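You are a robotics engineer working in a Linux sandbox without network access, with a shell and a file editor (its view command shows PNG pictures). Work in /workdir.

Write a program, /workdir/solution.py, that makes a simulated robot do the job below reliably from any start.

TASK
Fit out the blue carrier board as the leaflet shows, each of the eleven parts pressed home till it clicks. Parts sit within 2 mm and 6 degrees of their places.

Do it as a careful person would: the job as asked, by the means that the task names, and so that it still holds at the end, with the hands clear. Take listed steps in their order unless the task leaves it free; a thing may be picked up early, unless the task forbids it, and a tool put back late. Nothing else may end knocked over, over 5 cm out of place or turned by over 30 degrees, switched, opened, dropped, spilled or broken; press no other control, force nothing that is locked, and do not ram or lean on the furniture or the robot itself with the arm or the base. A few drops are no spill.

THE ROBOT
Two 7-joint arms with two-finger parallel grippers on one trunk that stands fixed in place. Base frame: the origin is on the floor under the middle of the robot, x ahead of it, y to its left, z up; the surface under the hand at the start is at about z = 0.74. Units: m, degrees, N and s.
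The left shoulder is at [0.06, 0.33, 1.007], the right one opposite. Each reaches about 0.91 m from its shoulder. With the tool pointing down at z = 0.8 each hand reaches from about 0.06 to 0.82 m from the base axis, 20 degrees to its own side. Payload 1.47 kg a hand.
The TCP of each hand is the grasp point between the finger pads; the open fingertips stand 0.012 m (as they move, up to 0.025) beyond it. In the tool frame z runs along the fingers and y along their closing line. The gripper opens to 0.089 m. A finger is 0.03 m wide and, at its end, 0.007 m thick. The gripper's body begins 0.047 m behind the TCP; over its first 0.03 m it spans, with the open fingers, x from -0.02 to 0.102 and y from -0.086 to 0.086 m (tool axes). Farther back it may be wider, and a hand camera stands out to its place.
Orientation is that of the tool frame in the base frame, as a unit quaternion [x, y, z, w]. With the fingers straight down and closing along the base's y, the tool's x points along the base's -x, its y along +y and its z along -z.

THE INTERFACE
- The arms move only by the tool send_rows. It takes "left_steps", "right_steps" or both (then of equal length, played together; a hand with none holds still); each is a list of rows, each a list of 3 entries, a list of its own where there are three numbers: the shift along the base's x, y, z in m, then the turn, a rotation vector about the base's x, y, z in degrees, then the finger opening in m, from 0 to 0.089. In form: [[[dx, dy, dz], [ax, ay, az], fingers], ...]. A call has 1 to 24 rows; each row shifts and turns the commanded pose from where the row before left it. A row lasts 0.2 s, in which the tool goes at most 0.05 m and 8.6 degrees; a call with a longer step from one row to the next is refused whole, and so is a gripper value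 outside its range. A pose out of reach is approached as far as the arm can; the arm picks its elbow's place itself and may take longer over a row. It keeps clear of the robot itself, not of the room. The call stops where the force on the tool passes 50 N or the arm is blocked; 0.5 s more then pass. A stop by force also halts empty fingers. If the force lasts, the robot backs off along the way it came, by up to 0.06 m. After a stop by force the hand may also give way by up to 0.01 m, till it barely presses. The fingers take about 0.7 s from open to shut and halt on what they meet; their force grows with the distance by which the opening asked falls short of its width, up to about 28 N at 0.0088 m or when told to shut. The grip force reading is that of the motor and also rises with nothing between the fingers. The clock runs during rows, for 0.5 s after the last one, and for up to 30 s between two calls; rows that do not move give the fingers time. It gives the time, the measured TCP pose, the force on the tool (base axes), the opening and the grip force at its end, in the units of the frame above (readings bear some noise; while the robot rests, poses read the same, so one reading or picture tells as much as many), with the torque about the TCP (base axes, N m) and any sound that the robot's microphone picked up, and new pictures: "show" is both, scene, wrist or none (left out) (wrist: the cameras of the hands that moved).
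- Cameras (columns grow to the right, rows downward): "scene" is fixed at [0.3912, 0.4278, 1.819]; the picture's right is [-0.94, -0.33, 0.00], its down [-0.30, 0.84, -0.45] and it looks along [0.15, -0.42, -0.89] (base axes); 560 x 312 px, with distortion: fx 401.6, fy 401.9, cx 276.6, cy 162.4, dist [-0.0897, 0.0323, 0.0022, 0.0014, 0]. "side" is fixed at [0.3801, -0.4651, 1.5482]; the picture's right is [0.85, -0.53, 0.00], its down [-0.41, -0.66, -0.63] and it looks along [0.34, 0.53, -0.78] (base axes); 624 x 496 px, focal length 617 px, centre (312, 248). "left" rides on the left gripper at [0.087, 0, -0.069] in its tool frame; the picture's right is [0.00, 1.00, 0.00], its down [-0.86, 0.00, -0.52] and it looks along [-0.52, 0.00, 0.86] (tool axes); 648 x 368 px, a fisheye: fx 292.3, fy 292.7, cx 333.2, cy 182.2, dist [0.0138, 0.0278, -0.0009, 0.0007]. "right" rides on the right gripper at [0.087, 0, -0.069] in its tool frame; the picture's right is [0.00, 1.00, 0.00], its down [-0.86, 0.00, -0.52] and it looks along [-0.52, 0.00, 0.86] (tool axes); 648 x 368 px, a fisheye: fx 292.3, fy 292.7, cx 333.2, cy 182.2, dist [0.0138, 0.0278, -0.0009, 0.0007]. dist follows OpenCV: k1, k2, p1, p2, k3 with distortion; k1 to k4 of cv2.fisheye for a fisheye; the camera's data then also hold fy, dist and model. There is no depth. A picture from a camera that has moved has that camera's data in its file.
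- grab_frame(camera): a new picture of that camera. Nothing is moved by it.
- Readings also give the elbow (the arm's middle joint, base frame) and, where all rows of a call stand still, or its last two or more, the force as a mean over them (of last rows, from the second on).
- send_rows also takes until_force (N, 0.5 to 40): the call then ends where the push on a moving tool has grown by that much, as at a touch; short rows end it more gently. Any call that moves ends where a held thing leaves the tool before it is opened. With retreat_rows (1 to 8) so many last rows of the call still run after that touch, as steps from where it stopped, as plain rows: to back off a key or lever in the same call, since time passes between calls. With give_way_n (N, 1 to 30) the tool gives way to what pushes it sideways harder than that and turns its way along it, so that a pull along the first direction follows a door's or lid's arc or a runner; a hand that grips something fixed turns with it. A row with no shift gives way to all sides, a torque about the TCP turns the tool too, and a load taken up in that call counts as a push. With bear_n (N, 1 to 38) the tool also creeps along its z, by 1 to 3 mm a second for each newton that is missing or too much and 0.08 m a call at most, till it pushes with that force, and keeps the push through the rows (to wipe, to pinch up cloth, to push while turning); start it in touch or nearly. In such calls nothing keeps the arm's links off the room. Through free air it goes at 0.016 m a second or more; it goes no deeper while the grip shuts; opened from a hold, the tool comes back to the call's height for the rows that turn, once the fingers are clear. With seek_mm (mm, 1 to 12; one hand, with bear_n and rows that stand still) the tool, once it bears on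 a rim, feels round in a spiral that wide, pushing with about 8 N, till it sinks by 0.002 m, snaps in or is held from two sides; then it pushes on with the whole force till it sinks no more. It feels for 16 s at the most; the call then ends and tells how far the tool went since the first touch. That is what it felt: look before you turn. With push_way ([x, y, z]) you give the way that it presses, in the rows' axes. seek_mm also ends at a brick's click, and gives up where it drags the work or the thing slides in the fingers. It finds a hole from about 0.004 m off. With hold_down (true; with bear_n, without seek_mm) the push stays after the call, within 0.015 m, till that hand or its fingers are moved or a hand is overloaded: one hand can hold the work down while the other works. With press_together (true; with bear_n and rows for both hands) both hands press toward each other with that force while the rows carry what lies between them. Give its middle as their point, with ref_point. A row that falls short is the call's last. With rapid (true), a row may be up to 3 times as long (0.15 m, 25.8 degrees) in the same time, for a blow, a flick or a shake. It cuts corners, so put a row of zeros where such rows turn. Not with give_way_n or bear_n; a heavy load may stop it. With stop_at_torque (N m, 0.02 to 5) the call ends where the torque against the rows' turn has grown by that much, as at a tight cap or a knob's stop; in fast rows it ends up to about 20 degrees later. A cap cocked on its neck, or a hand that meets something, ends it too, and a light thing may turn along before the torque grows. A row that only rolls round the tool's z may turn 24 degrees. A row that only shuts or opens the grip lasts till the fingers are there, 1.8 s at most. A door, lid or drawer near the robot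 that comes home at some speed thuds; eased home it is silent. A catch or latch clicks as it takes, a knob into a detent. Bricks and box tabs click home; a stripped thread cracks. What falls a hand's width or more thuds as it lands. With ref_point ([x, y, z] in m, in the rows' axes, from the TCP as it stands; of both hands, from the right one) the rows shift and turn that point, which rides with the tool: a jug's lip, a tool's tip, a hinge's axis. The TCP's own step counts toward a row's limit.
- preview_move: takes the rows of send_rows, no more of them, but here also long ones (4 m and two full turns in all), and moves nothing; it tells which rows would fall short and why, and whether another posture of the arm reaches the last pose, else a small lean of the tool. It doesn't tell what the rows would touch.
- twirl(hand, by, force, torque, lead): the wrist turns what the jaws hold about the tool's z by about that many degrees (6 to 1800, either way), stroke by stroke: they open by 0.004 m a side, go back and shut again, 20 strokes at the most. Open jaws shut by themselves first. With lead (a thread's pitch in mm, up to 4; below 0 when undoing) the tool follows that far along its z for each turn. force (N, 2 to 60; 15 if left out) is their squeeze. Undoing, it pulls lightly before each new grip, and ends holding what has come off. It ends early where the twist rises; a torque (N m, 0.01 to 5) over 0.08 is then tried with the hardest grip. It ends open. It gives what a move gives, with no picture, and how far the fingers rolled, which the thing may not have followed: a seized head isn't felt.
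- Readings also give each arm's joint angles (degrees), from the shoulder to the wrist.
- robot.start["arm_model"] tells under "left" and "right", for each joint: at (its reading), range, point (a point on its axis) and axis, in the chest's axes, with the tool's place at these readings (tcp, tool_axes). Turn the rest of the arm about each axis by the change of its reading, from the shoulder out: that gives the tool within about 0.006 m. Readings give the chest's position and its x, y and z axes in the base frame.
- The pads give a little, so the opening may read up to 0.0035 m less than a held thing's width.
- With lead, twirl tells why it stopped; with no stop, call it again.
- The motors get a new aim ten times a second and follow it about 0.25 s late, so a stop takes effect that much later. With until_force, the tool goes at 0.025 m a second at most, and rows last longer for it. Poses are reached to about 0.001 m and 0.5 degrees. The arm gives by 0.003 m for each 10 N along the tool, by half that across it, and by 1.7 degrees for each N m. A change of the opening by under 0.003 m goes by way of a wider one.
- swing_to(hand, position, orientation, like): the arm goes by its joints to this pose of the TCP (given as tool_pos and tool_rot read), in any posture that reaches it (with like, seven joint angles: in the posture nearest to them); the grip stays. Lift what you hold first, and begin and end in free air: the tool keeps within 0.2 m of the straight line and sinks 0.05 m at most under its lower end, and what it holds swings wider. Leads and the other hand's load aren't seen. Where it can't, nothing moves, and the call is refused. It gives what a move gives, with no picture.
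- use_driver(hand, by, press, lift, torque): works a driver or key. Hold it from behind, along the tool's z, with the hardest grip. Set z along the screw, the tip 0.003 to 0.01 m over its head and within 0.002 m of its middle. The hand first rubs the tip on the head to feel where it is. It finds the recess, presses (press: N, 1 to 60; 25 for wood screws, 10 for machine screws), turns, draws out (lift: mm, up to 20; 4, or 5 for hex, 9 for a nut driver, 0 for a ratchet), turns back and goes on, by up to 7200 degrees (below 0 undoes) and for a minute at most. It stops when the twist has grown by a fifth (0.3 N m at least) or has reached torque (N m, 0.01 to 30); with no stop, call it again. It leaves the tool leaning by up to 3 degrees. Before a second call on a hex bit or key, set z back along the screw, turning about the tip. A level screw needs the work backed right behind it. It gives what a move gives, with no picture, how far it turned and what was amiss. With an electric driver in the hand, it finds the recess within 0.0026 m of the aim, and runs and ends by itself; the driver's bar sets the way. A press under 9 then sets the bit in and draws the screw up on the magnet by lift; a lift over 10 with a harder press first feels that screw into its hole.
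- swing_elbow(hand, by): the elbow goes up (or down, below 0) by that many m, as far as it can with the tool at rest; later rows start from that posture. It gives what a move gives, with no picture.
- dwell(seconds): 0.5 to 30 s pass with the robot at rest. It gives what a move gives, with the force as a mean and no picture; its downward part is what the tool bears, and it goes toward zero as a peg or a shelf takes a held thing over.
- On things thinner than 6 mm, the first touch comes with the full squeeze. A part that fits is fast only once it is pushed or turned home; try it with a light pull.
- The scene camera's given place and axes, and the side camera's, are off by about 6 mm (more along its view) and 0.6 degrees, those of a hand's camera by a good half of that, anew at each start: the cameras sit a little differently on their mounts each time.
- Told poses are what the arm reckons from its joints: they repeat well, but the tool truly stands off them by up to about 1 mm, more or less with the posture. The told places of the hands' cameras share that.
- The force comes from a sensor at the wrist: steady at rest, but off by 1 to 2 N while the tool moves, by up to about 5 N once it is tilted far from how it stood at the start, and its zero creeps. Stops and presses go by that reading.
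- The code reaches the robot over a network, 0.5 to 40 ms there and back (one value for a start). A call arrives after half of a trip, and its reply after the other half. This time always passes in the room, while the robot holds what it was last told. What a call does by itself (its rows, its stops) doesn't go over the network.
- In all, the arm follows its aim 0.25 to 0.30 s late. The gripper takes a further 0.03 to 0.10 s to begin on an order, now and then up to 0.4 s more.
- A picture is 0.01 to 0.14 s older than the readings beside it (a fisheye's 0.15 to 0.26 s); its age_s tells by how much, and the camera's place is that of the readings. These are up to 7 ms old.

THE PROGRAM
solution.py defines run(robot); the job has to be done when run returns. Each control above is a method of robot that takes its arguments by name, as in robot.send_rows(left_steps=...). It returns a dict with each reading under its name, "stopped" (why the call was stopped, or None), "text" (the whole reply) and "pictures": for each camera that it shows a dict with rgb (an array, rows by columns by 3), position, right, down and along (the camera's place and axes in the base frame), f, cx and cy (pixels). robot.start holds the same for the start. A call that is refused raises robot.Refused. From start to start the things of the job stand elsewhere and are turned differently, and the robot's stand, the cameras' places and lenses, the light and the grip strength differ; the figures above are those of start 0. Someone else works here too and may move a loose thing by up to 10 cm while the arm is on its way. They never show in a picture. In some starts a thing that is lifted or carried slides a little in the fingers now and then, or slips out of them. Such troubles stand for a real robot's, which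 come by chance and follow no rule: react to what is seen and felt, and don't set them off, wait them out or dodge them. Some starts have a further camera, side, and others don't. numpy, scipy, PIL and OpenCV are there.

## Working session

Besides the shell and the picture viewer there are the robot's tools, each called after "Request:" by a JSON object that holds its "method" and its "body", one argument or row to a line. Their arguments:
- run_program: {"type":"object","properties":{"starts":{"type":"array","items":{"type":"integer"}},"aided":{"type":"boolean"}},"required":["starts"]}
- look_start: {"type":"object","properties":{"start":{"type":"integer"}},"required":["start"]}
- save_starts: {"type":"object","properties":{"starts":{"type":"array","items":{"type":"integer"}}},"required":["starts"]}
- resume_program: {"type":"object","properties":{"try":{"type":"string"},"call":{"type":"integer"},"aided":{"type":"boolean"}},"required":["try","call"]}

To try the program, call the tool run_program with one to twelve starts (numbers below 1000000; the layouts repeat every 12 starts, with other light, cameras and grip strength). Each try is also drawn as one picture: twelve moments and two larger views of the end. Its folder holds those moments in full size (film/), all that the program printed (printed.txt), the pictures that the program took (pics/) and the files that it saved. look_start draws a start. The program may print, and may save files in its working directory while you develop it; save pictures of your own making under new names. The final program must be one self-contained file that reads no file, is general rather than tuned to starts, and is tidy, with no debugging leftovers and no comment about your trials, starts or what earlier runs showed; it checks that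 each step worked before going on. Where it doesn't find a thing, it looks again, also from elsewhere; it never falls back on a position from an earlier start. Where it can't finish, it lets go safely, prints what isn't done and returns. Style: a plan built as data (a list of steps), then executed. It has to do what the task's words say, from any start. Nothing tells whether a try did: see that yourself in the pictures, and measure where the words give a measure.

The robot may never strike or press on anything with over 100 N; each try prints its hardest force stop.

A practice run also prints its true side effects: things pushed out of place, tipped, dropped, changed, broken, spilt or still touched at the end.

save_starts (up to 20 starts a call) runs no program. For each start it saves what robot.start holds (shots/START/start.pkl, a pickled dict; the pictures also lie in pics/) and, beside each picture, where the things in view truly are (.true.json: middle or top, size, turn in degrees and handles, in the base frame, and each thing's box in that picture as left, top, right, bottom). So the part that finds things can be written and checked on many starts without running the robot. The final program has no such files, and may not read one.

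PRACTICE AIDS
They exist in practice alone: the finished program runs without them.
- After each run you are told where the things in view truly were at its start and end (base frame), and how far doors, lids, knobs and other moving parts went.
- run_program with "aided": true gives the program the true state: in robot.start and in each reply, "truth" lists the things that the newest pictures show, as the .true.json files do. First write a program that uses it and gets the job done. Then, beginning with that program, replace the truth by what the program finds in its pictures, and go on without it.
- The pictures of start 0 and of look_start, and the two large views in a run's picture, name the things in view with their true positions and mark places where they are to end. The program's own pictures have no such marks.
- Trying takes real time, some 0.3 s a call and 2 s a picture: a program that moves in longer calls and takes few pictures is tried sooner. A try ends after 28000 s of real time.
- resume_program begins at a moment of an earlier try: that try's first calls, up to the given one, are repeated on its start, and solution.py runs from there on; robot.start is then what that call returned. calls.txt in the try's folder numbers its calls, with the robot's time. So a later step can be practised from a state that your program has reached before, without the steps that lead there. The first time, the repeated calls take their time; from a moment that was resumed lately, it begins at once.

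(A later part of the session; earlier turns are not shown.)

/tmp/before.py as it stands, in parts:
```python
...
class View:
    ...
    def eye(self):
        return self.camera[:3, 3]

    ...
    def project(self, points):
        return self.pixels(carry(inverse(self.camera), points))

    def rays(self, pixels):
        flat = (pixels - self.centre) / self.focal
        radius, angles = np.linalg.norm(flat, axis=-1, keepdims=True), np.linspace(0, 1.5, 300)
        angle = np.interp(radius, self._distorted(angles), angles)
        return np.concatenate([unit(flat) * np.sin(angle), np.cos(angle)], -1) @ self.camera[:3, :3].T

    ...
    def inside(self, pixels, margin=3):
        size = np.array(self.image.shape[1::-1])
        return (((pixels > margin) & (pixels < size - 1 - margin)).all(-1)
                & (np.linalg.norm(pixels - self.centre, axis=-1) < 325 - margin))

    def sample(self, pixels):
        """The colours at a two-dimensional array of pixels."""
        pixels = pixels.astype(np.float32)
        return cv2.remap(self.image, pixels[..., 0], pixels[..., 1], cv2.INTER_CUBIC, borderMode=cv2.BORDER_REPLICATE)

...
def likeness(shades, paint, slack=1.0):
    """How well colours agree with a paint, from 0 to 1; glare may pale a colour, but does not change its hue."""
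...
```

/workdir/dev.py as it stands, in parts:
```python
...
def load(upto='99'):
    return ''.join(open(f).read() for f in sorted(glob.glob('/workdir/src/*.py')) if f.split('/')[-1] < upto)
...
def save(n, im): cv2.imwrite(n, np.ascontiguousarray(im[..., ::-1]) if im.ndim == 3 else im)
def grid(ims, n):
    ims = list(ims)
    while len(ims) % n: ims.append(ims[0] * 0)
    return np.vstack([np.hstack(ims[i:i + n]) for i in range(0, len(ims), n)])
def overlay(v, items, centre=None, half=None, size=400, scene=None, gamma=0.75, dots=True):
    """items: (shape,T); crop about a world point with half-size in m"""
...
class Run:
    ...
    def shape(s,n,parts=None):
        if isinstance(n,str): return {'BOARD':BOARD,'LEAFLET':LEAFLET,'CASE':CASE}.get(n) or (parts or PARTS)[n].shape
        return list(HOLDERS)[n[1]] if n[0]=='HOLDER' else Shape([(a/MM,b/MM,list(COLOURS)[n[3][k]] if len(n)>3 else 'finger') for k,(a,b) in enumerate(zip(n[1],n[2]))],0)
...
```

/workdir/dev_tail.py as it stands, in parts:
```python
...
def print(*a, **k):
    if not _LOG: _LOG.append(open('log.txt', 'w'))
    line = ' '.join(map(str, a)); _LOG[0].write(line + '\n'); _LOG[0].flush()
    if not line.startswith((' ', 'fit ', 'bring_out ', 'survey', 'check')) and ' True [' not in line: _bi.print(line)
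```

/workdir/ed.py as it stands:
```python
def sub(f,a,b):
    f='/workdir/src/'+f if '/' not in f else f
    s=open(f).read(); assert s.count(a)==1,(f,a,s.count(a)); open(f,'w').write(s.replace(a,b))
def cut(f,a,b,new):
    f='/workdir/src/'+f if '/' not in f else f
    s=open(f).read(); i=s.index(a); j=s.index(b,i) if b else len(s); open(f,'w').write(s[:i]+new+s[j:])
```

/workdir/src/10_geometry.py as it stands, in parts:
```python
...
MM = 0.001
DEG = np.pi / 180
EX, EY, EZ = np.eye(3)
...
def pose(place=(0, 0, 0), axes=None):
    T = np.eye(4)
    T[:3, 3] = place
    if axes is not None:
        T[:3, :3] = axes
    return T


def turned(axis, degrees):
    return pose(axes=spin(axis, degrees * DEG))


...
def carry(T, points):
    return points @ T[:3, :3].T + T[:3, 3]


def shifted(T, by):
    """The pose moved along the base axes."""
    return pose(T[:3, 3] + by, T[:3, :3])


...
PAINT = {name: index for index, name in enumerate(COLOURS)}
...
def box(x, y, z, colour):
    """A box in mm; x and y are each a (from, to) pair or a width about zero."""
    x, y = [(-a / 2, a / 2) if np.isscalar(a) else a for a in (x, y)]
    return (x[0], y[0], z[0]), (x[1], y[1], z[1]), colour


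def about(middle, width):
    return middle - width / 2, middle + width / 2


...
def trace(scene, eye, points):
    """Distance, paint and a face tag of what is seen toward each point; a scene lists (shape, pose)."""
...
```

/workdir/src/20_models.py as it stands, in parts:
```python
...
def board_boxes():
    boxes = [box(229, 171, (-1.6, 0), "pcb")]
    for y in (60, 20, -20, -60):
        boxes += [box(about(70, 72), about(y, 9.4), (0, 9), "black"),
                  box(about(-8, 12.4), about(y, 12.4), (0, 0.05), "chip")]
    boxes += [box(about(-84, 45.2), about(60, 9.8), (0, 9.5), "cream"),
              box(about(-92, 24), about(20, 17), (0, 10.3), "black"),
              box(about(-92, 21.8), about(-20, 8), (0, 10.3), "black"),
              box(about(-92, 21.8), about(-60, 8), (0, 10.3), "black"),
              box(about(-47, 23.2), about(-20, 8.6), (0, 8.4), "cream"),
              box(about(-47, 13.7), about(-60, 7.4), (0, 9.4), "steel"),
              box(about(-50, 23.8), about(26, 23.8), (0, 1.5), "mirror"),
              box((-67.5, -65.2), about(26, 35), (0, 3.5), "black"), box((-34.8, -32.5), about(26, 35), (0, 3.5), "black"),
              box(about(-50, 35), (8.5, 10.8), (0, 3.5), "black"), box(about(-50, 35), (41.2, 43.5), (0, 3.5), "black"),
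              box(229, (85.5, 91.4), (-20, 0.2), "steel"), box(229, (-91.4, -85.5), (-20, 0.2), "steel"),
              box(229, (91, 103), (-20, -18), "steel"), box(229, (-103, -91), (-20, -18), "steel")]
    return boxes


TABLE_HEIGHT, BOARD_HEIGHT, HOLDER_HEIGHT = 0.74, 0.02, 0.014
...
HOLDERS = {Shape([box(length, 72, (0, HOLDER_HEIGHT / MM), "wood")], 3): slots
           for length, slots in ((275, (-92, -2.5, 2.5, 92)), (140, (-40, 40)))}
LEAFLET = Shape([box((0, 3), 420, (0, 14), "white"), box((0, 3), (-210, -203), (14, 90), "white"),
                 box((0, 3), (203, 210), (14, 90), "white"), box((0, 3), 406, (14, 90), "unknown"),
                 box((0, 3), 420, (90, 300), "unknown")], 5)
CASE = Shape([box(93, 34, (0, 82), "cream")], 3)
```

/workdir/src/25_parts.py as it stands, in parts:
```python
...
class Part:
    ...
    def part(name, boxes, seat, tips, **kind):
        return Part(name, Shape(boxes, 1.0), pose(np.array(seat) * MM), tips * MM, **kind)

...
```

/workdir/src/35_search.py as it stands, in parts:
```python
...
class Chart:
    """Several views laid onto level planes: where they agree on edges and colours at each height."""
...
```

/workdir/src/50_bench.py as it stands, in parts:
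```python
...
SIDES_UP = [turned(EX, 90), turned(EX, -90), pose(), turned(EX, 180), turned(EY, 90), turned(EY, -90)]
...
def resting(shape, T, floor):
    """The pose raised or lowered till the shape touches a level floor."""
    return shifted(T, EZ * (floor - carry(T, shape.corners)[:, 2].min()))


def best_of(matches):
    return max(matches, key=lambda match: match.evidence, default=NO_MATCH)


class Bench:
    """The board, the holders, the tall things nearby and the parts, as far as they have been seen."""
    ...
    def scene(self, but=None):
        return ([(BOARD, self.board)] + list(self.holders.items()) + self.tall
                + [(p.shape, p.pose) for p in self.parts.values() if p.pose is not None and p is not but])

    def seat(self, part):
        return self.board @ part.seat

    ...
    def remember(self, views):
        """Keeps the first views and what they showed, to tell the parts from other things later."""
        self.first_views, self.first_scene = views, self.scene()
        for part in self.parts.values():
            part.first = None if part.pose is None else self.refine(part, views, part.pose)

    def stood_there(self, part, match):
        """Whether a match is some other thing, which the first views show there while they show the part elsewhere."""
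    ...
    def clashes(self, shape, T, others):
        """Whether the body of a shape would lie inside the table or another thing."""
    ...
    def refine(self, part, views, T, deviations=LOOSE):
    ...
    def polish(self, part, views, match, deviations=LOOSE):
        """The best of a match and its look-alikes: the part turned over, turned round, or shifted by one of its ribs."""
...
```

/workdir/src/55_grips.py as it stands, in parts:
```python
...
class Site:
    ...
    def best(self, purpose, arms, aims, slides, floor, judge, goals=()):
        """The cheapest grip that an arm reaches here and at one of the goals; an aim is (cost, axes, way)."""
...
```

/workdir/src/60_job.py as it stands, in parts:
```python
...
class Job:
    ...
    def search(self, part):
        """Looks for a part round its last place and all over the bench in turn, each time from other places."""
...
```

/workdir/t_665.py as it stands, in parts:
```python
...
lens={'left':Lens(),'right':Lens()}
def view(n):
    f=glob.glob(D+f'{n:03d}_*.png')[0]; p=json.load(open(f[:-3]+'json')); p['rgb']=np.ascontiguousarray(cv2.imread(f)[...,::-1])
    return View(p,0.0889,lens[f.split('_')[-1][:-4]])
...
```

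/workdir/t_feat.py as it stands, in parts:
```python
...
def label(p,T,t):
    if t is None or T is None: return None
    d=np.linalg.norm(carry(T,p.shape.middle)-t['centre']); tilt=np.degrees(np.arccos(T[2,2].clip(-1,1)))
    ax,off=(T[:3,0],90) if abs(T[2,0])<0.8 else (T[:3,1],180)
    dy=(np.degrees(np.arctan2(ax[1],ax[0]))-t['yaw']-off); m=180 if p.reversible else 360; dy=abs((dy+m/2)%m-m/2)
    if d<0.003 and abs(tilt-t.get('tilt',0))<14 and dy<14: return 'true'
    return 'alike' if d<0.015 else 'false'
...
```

View /workdir/v/a.png

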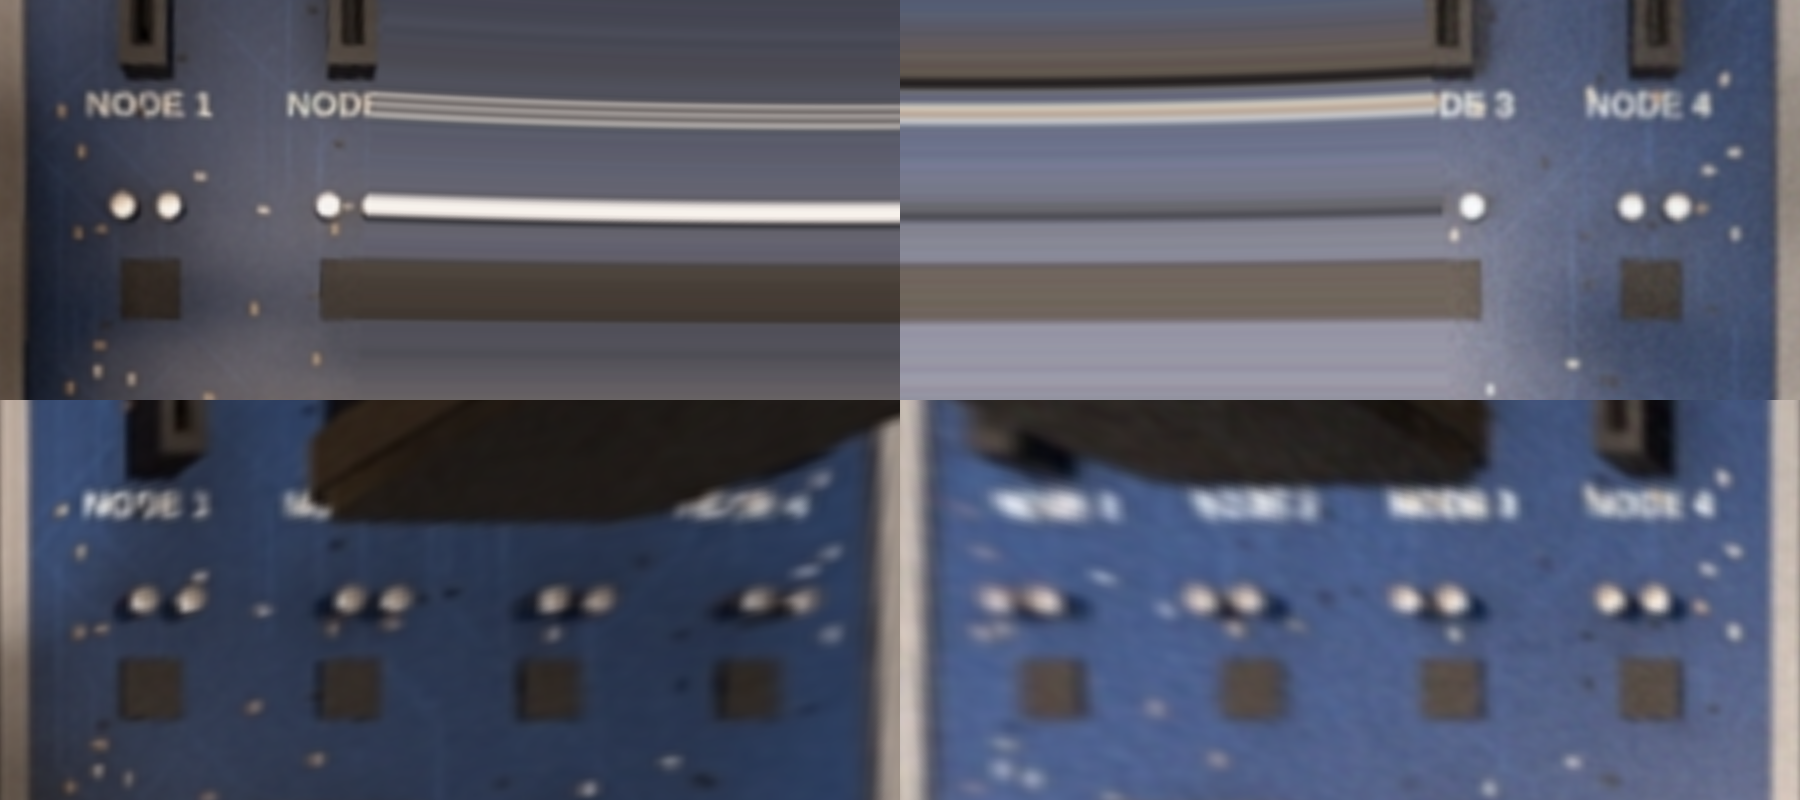

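```bash
cd /workdir && python3 - <<'EOF'
from ed import sub
sub('/workdir/src/20_models.py','''                  box(about(-8, 12.4), about(y, 12.4), (0, 0.05), "chip")]
''','''                  box(about(-8, 12.4), about(y, 12.4), (0, 0.05), "chip"),
                  box(about(10, 5), about(y, 14), (0, 5), "unknown")]
''')
EOF
cat > t_665b.py <<'EOF'
__name__='x'; exec(open('/workdir/t_665.py').read())
st=pickle.load(open('/tmp/b665.pkl','rb')); b=Bench(); b.board,b.table,b.clutter=st['board'],st['table'],st['clutter']
b.holders={h:T for h,T in zip(HOLDERS,st['holders'])}; b.tall=[(LEAFLET if l else CASE,T) for l,T in st['tall']]
for k,l in lens.items(): l.mount,l.frame=st['lens'][k]
for k,T in st['parts'].items(): b.parts[k].pose=T
FV=[view(n) for n in (7,10,14,20,26,32,38,47,51,57,63,69,75)]
for v,o in zip(FV,st['offsets']): v.offset=o
b.remember(FV)
for k in ('red module','yellow module','green module','orange module','cooler','radio'): b.parts[k].pose=b.seat(b.parts[k])
b.parts['power module'].pose=None; b.parts['blue fuse'].pose=None
p=b.parts['clock']; p.pose=None
EOF
cat > t_665c.py <<'EOF'
exec(open('/workdir/t_665b.py').read())
truth=np.array([0.591,-0.132,0.773])
for ns in ((410,415,421,426),(433,438,443,448,453,462,467,472,477,483)):
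    views=[view(n) for n in ns]; print(ns,[v.eye.round(2) for v in views])
    chart=Chart(views,b.scene(),truth+[0.02,0.03,0],0.15,1.25*MM)
    allowed=lambda T: not b.clashes(p.shape,T,b.scene(p))
    usual=[SIDES_UP[k] for k in p.stances]; unusual=[T for k,T in enumerate(SIDES_UP) if k not in p.stances]
    tl=lambda S,a:[turned(axis,s*a)@T for T in S for axis in (EX,EY) for s in (-1,1)]
    for nm,S in (('old',usual+tl(usual,25)+unusual),('u45',tl(usual,45)),('u55',tl(usual,55)),('u68',tl(usual,68)),('un22',tl(unusual,22))):
        t=time.time(); G=chart.search(p.shape,[resting(p.shape,T,b.table+BOARD_HEIGHT) for T in S],range(0,360,6),count=8,allowed=allowed)
        M=[b.refine(p,views,T) for T in G]
        print(nm,round(time.time()-t,1),[(int(np.linalg.norm(carry(T,p.shape.middle)-truth)*1e3),round(m.evidence,2)) for T,m in zip(G,M)])
        m=best_of(M)
        if m.evidence>0.03:
            m=b.polish(p,views,m); print('   polished',round(m.evidence,2),round(m.edges,2),round(m.colour,2),carry(m.pose,p.shape.middle),m.pose[2,:3],b.stood_there(p,m))
EOF
timeout 570 python3 t_665c.py
```

```text
Traceback (most recent call last):
  File "/workdir/t_665c.py", line 1, in <module>
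    exec(open('/workdir/t_665b.py').read())
    ~~~~^^^^^^^^^^^^^^^^^^^^^^^^^^^^^^^^^^^
  File "<string>", line 1, in <module>
  File "<string>", line 1, in <module>
  File "<string>", line 4, in <module>
  File "src", line 319, in <module>
AttributeError: 'NoneType' object has no attribute '__dict__'. Did you mean: '__dir__'?
```

```bash
cd /workdir && sed -i "1s/.*/exec(open('\/workdir\/t_665.py').read().split('if __name__')[0])/" t_665b.py && timeout 570 python3 t_665c.py
```

```text
(410, 415, 421, 426) [array([ 0.44, -0.11,  0.95]), array([ 0.54, -0.01,  0.95]), array([ 0.64, -0.11,  0.95]), array([ 0.54, -0.21,  0.95])]
old 2.5 [(56, np.float64(0.06)), (68, np.float64(0.02)), (49, np.float64(0.04)), (88, np.float64(0.03)), (149, np.float64(0.0)), (94, np.float64(0.03)), (128, np.float64(0.05)), (51, np.float64(0.02))]
   polished 0.07 0.36 0.3 [ 0.6382 -0.1641  0.776 ] [-0.0199  0.0482  0.9986] False
u45 1.0 [(98, np.float64(0.03)), (147, np.float64(0.02)), (106, np.float64(0.01)), (148, np.float64(0.04)), (152, np.float64(0.02)), (144, np.float64(0.08)), (152, np.float64(0.05)), (99, np.float64(0.0))]
   polished 0.08 0.33 0.59 [0.6301 0.0072 0.7701] [ 0.0145 -0.7167  0.6972] False
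u55 0.9 [(145, np.float64(0.04)), (142, np.float64(0.03)), (100, np.float64(0.05)), (130, 0.0), (96, np.float64(0.03)), (70, np.float64(0.01)), (135, np.float64(0.02)), (132, np.float64(0.02))]
   polished 0.05 0.32 0.28 [ 0.6427 -0.046   0.7731] [ 0.0178 -0.6338  0.7733] False
u68 1.0 [(135, np.float64(0.07)), (127, np.float64(0.08)), (142, np.float64(0.04)), (64, np.float64(0.02)), (55, np.float64(0.03)), (57, np.float64(0.08)), (65, np.float64(0.08)), (49, np.float64(0.05))]
   polished 0.08 0.42 0.21 [ 0.6373 -0.1658  0.7746] [-0.0167  0.4032  0.915 ] False
un22 1.4 [(135, np.float64(0.07)), (127, np.float64(0.08)), (142, np.float64(0.04)), (65, np.float64(0.02)), (64, np.float64(0.02)), (55, np.float64(0.03)), (57, np.float64(0.08)), (77, np.float64(0.01))]
   polished 0.08 0.42 0.21 [ 0.6373 -0.1658  0.7746] [-0.0167  0.4032  0.915 ] False
(433, 438, 443, 448, 453, 462, 467, 472, 477, 483) [array([0.41, 0.04, 0.95]), array([0.63, 0.07, 0.95]), array([ 0.6 , -0.06,  0.95]), array([ 0.77, -0.03,  0.95]), array([0.56, 0.1 , 0.95]), array([ 0.41, -0.22,  0.95]), array([ 0.67, -0.23,  0.95]), array([ 0.61, -0.12,  0.95]), array([ 0.76, -0.15,  0.94]), array([ 0.56, -0.28,  0.95])]
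old 2.1 [(142, np.float64(0.02)), (143, np.float64(0.03)), (142, np.float64(0.02)), (133, np.float64(0.04)), (147, np.float64(0.04)), (145, np.float64(0.03)), (151, np.float64(0.05)), (4, np.float64(0.11))]
   polished 0.11 0.36 0.45 [ 0.5935 -0.1315  0.7764] [ 0.0361 -0.0709  0.9968] False
u45 1.5 [(111, np.float64(0.05)), (108, np.float64(0.02)), (113, np.float64(0.02)), (149, np.float64(0.04)), (143, np.float64(0.03)), (95, np.float64(0.02)), (144, np.float64(0.02)), (141, np.float64(0.04))]
   polished 0.06 0.31 0.45 [ 0.6951 -0.1064  0.777 ] [-0.7072 -0.6848 -0.1758] False
u55 1.7 [(138, np.float64(0.03)), (138, np.float64(0.03)), (151, np.float64(0.03)), (139, np.float64(0.03)), (147, np.float64(0.02)), (146, np.float64(0.02)), (143, np.float64(0.02)), (143, np.float64(0.02))]
   polished 0.09 0.3 0.56 [0.5919 0.0076 0.7724] [0.0617 0.2832 0.9571] True
u68 1.6 [(145, np.float64(0.06)), (149, np.float64(0.06)), (138, np.float64(0.06)), (140, np.float64(0.08)), (128, np.float64(0.07)), (149, np.float64(0.02)), (131, np.float64(0.03)), (149, np.float64(0.03))]
   polished 0.08 0.3 0.54 [0.5724 0.0081 0.7738] [-0.0043  0.2808  0.9598] True
un22 3.0 [(145, np.float64(0.06)), (149, np.float64(0.06)), (138, np.float64(0.06)), (140, np.float64(0.08)), (128, np.float64(0.07)), (149, np.float64(0.02)), (131, np.float64(0.03)), (149, np.float64(0.03))]
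   polished 0.08 0.3 0.54 [0.5724 0.0081 0.7738] [-0.0043  0.2808  0.9598] True
```

```bash
cd /workdir && cat > t_665d.py <<'EOF'
exec(open('/workdir/t_665b.py').read())
def hull(self, part, views, centre, half):
    paints=[k for k in set(part.shape.paint) if k<PAINT['finger']]
    ticks=np.arange(-half,half,3*MM); pts=np.array(list(itertools.product(ticks+centre[0],ticks+centre[1],self.table+np.arange(3,62,3)*MM)))
    votes,seen=np.zeros(len(pts)),np.zeros(len(pts)); ims=[]
    for view in views:
        rows,columns=view.image.shape[:2]
        pixels=np.dstack(np.meshgrid(np.arange(0.5,columns,2),np.arange(0.5,rows,2)))
        depth,due,_=trace(view.scene+self.scene(part),view.eye,view.eye+view.rays(pixels).reshape(-1,3))
        shades=view.shades(view.sample(pixels)).reshape(-1,3)
        odd=(np.max([likeness(shades,k,1.3) for k in paints],0)-likeness(shades,due,1.3)).reshape(pixels.shape[:2])
        ims.append(cv2.resize((odd.clip(0,1)*255).astype(np.uint8),None,fx=1.5,fy=1.5))
        at=view.project(pts); ij=(at/2).T[::-1]
        vis=view.inside(at)&(ndimage.map_coordinates(depth.clip(0,9).reshape(odd.shape),ij,order=0)>np.linalg.norm(pts-view.eye,axis=1)+2*MM)
        votes+=vis*np.where(ndimage.map_coordinates(odd,ij,order=0)>0.15,1,-2); seen+=vis
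    save('v/a.png',grid(ims,3))
    n=len(ticks); F=((votes>=2)).reshape(n,n,-1); lab,c=ndimage.label(F); lab=lab.ravel()
    out=[]
    for k in range(1,c+1):
        m=lab==k
        if m.sum()>=4: out.append((int(votes[m].sum()),int(m.sum()),np.average(pts[m],0,votes[m]).round(3),np.ptp(pts[m],axis=0).round(3)))
    return sorted(out,key=lambda e:-e[0])
for ns in ((433,438,443,448,453,462,467,472,477,483),(410,415,421,426)):
    views=[view(n) for n in ns]; t=time.time()
    for e in hull(b,p,views,np.array([0.56,-0.11]),0.15)[:8]: print(e)
    print(time.time()-t)
EOF
timeout 570 python3 t_665d.py
```

```text
(690, 190, array([ 0.591, -0.134,  0.773]), array([0.012, 0.03 , 0.027]))
(450, 225, array([ 0.701, -0.094,  0.746]), array([0.006, 0.162, 0.009]))
(353, 176, array([ 0.677, -0.086,  0.772]), array([0.048, 0.018, 0.021]))
(194, 96, array([ 0.657, -0.04 ,  0.772]), array([0.027, 0.012, 0.021]))
(168, 53, array([0.428, 0.027, 0.746]), array([0.018, 0.012, 0.012]))
(141, 53, array([ 0.634, -0.059,  0.784]), array([0.018, 0.012, 0.024]))
(112, 28, array([ 0.657, -0.058,  0.786]), array([0.015, 0.003, 0.012]))
(74, 37, array([ 0.473, -0.135,  0.748]), array([0.   , 0.06 , 0.006]))
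2.0125412940979004
(857, 215, array([ 0.592, -0.132,  0.772]), array([0.018, 0.03 , 0.03 ]))
(124, 52, array([ 0.641, -0.077,  0.792]), array([0.027, 0.006, 0.018]))
(16, 8, array([ 0.64 , -0.062,  0.785]), array([0.009, 0.   , 0.006]))
(10, 5, array([ 0.628, -0.065,  0.783]), array([0.006, 0.   , 0.003]))
(10, 4, array([ 0.638, -0.062,  0.795]), array([0.006, 0.   , 0.003]))
(10, 5, array([ 0.667, -0.077,  0.784]), array([0.006, 0.   , 0.006]))
1.0370934009552002
```

View /workdir/v/a.png

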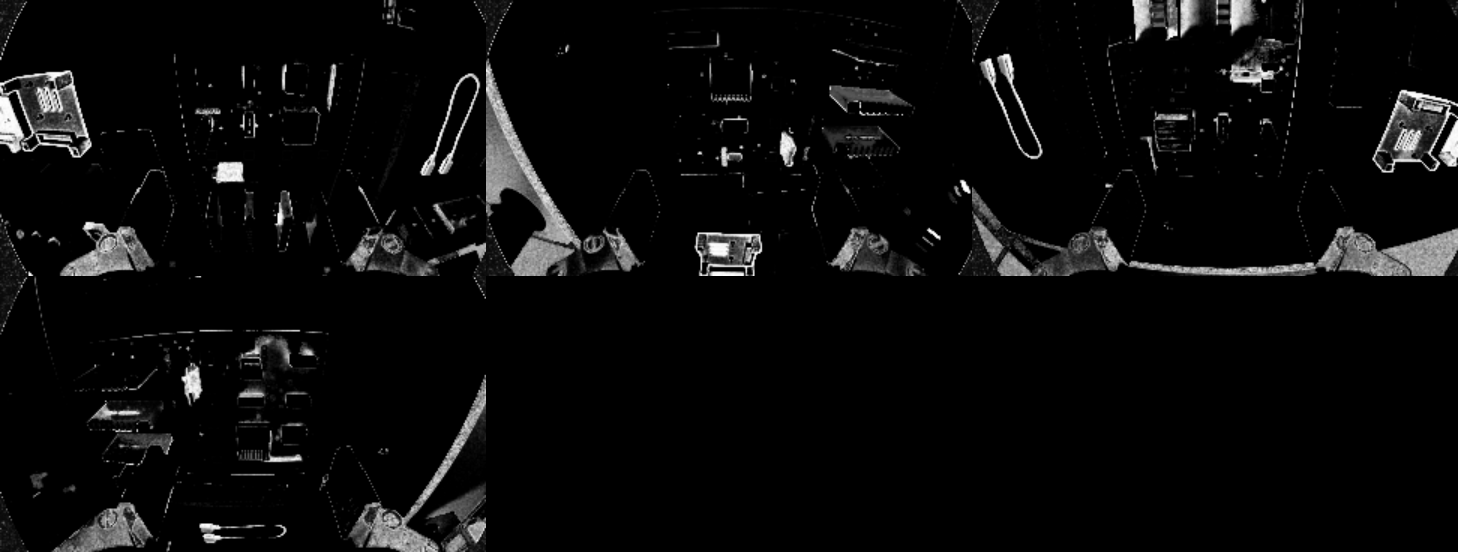

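```bash
cd /workdir && cat > t_665e.py <<'EOF'
exec(open('/workdir/t_665d.py').read().split('for ns in')[0])
def tumbled(step):
    return [turned(EX,tilt)@turned(EZ,roll) for tilt in np.arange(0,181,step) for roll in np.linspace(0,360,max(1,round(360/step*np.sin(tilt*DEG))),endpoint=False)]
for ns in ((433,438,443,448,453,462,467,472,477,483),(410,415,421,426)):
    views=[view(n) for n in ns]
    for e in hull(b,p,views,np.array([0.56,-0.11]),0.15)[:3]:
        c=e[2]; t=time.time()
        chart=Chart(views,b.scene(),c,p.shape.radius+0.012,1.25*MM)
        S=[shifted(T,c-carry(T,p.shape.middle)) for T in tumbled(15)]
        G=chart.search(p.shape,S,range(0,360,10),count=20,allowed=lambda T: not b.clashes(p.shape,T,b.scene(p))); t1=time.time()-t
        M=[b.refine(p,views,T) for T in G]
        print(len(S),c,round(t1,1),round(time.time()-t,1),[float(round(m.evidence,2)) for T,m in zip(G,M)])
        for m in sorted(M,key=lambda m:-m.evidence)[:3]:
          if m.evidence>0.03:
            m=b.polish(p,views,m); print('   polished',round(m.evidence,2),round(m.edges,2),round(m.colour,2),carry(m.pose,p.shape.middle),m.pose[2,:3],m.pose[0,:3],b.stood_there(p,m))
            if e[0]>600: best=globals().get('best') if globals().get('best') and best.evidence>m.evidence else m
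pickle.dump(best.pose,open('/tmp/clock.pkl','wb'))
views=[view(n) for n in (410,415,421,426,443,467,472,477)]
save('v/a.png',grid([overlay(v,[(p.shape,best.pose)],carry(best.pose,p.shape.middle),0.03,390,scene=[]) for v in views],4))
EOF
timeout 570 python3 t_665e.py
```

```text
184 [ 0.591 -0.134  0.773] 3.2 5.3 [0.21, 0.06, 0.11, 0.05, 0.08, 0.07, 0.13, 0.08, 0.1, 0.06, 0.05, 0.06, 0.07, 0.06, 0.11, 0.06, 0.05, 0.1, 0.08, 0.07]
   polished 0.21 0.48 0.54 [ 0.5911 -0.127   0.7741] [ 0.981   0.194  -0.0067] [ 0.1941 -0.9799  0.0456] False
   polished 0.21 0.55 0.45 [ 0.5902 -0.1311  0.7686] [0.0448 0.0622 0.9971] [-0.061  -0.996   0.0649] False
   polished 0.13 0.42 0.45 [ 0.5935 -0.1314  0.7702] [-0.0223  0.04    0.999 ] [ 0.0299  0.9988 -0.0393] False
184 [ 0.701 -0.094  0.746] 3.9 5.8 [0.01, 0.02, 0.01, 0.0, 0.0, 0.02, 0.0, 0.0, 0.06, 0.04, 0.0, 0.0, 0.04, 0.02, 0.0, 0.01, 0.01, 0.02, 0.03, 0.0]
   polished 0.06 0.28 0.48 [ 0.7042 -0.0989  0.7464] [ 0.0172 -0.1771  0.984 ] [-0.0201  0.9839  0.1774] True
   polished 0.11 0.4 0.46 [ 0.702  -0.0849  0.7463] [-0.0295  0.3104  0.9501] [-0.017  -0.9506  0.31  ] True
   polished 0.08 0.29 0.55 [ 0.7045 -0.1008  0.748 ] [0.034  0.5675 0.8227] [-0.0018 -0.8231  0.5679] False
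184 [ 0.677 -0.086  0.772] 2.1 3.3 [0.02, 0.02, 0.05, 0.02, 0.02, 0.03, 0.02, 0.02, 0.02, 0.02, 0.03, 0.02, 0.03, 0.02, 0.02, 0.02, 0.01, 0.02, 0.02, 0.02]
   polished 0.07 0.34 0.44 [ 0.677  -0.0917  0.7734] [-0.3249  0.0889  0.9416] [0.9349 0.1809 0.3055] True
   polished 0.04 0.26 0.4 [ 0.6743 -0.0886  0.7768] [-0.8471  0.2816  0.4507] [ 0.3769 -0.2796  0.8831] True
184 [ 0.592 -0.132  0.772] 2.0 3.8 [0.12, 0.1, 0.24, 0.11, 0.1, 0.11, 0.07, 0.05, 0.1, 0.09, 0.16, 0.07, 0.08, 0.07, 0.06, 0.04, 0.05, 0.05, 0.07, 0.07]
   polished 0.24 0.49 0.6 [ 0.5914 -0.1319  0.7722] [-0.9857  0.1684 -0.005 ] [-0.1679 -0.9845 -0.0513] False
   polished 0.2 0.49 0.48 [ 0.5914 -0.132   0.7737] [-0.9783  0.2071  0.0091] [-0.2073 -0.9768 -0.0544] False
   polished 0.2 0.49 0.48 [ 0.5914 -0.132   0.7737] [-0.9787  0.205   0.0091] [-0.2052 -0.9772 -0.0542] False
184 [ 0.641 -0.077  0.792] 2.7 5.2 [0.05, 0.08, 0.05, 0.06, 0.03, 0.04, 0.03, 0.02, 0.02, 0.04, 0.05, 0.03, 0.02, 0.03, 0.02, 0.04, 0.03, 0.03, 0.04, 0.02]
   polished 0.08 0.34 0.38 [ 0.6395 -0.0821  0.7933] [0.0351 0.1819 0.9827] [ 0.9994 -0.0135 -0.0332] False
   polished 0.07 0.31 0.38 [ 0.6369 -0.0828  0.7924] [-0.3428  0.2803  0.8966] [0.9344 0.0037 0.3562] False
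   polished 0.05 0.24 0.57 [ 0.6399 -0.0779  0.7901] [-0.032   0.2233 -0.9742] [ 0.9994 -0.0037 -0.0336] True
184 [ 0.64  -0.062  0.785] 2.7 4.6 [0.1, 0.08, 0.07, 0.02, 0.01, 0.06, 0.09, 0.06, 0.01, 0.02, 0.03, 0.06, 0.06, 0.02, 0.09, 0.01, 0.02, 0.02, 0.03, 0.04]
   polished 0.12 0.47 0.27 [ 0.639  -0.0558  0.7899] [-0.9584  0.2844 -0.0249] [ 0.0197 -0.0211 -0.9996] True
   polished 0.09 0.42 0.27 [ 0.6388 -0.0572  0.7851] [-0.9579  0.2856  0.0293] [-0.0374 -0.023  -0.999 ] True
   polished 0.1 0.44 0.26 [ 0.6404 -0.0569  0.7859] [-0.8801  0.284   0.3804] [-0.4022 -0.0203 -0.9153] True
```

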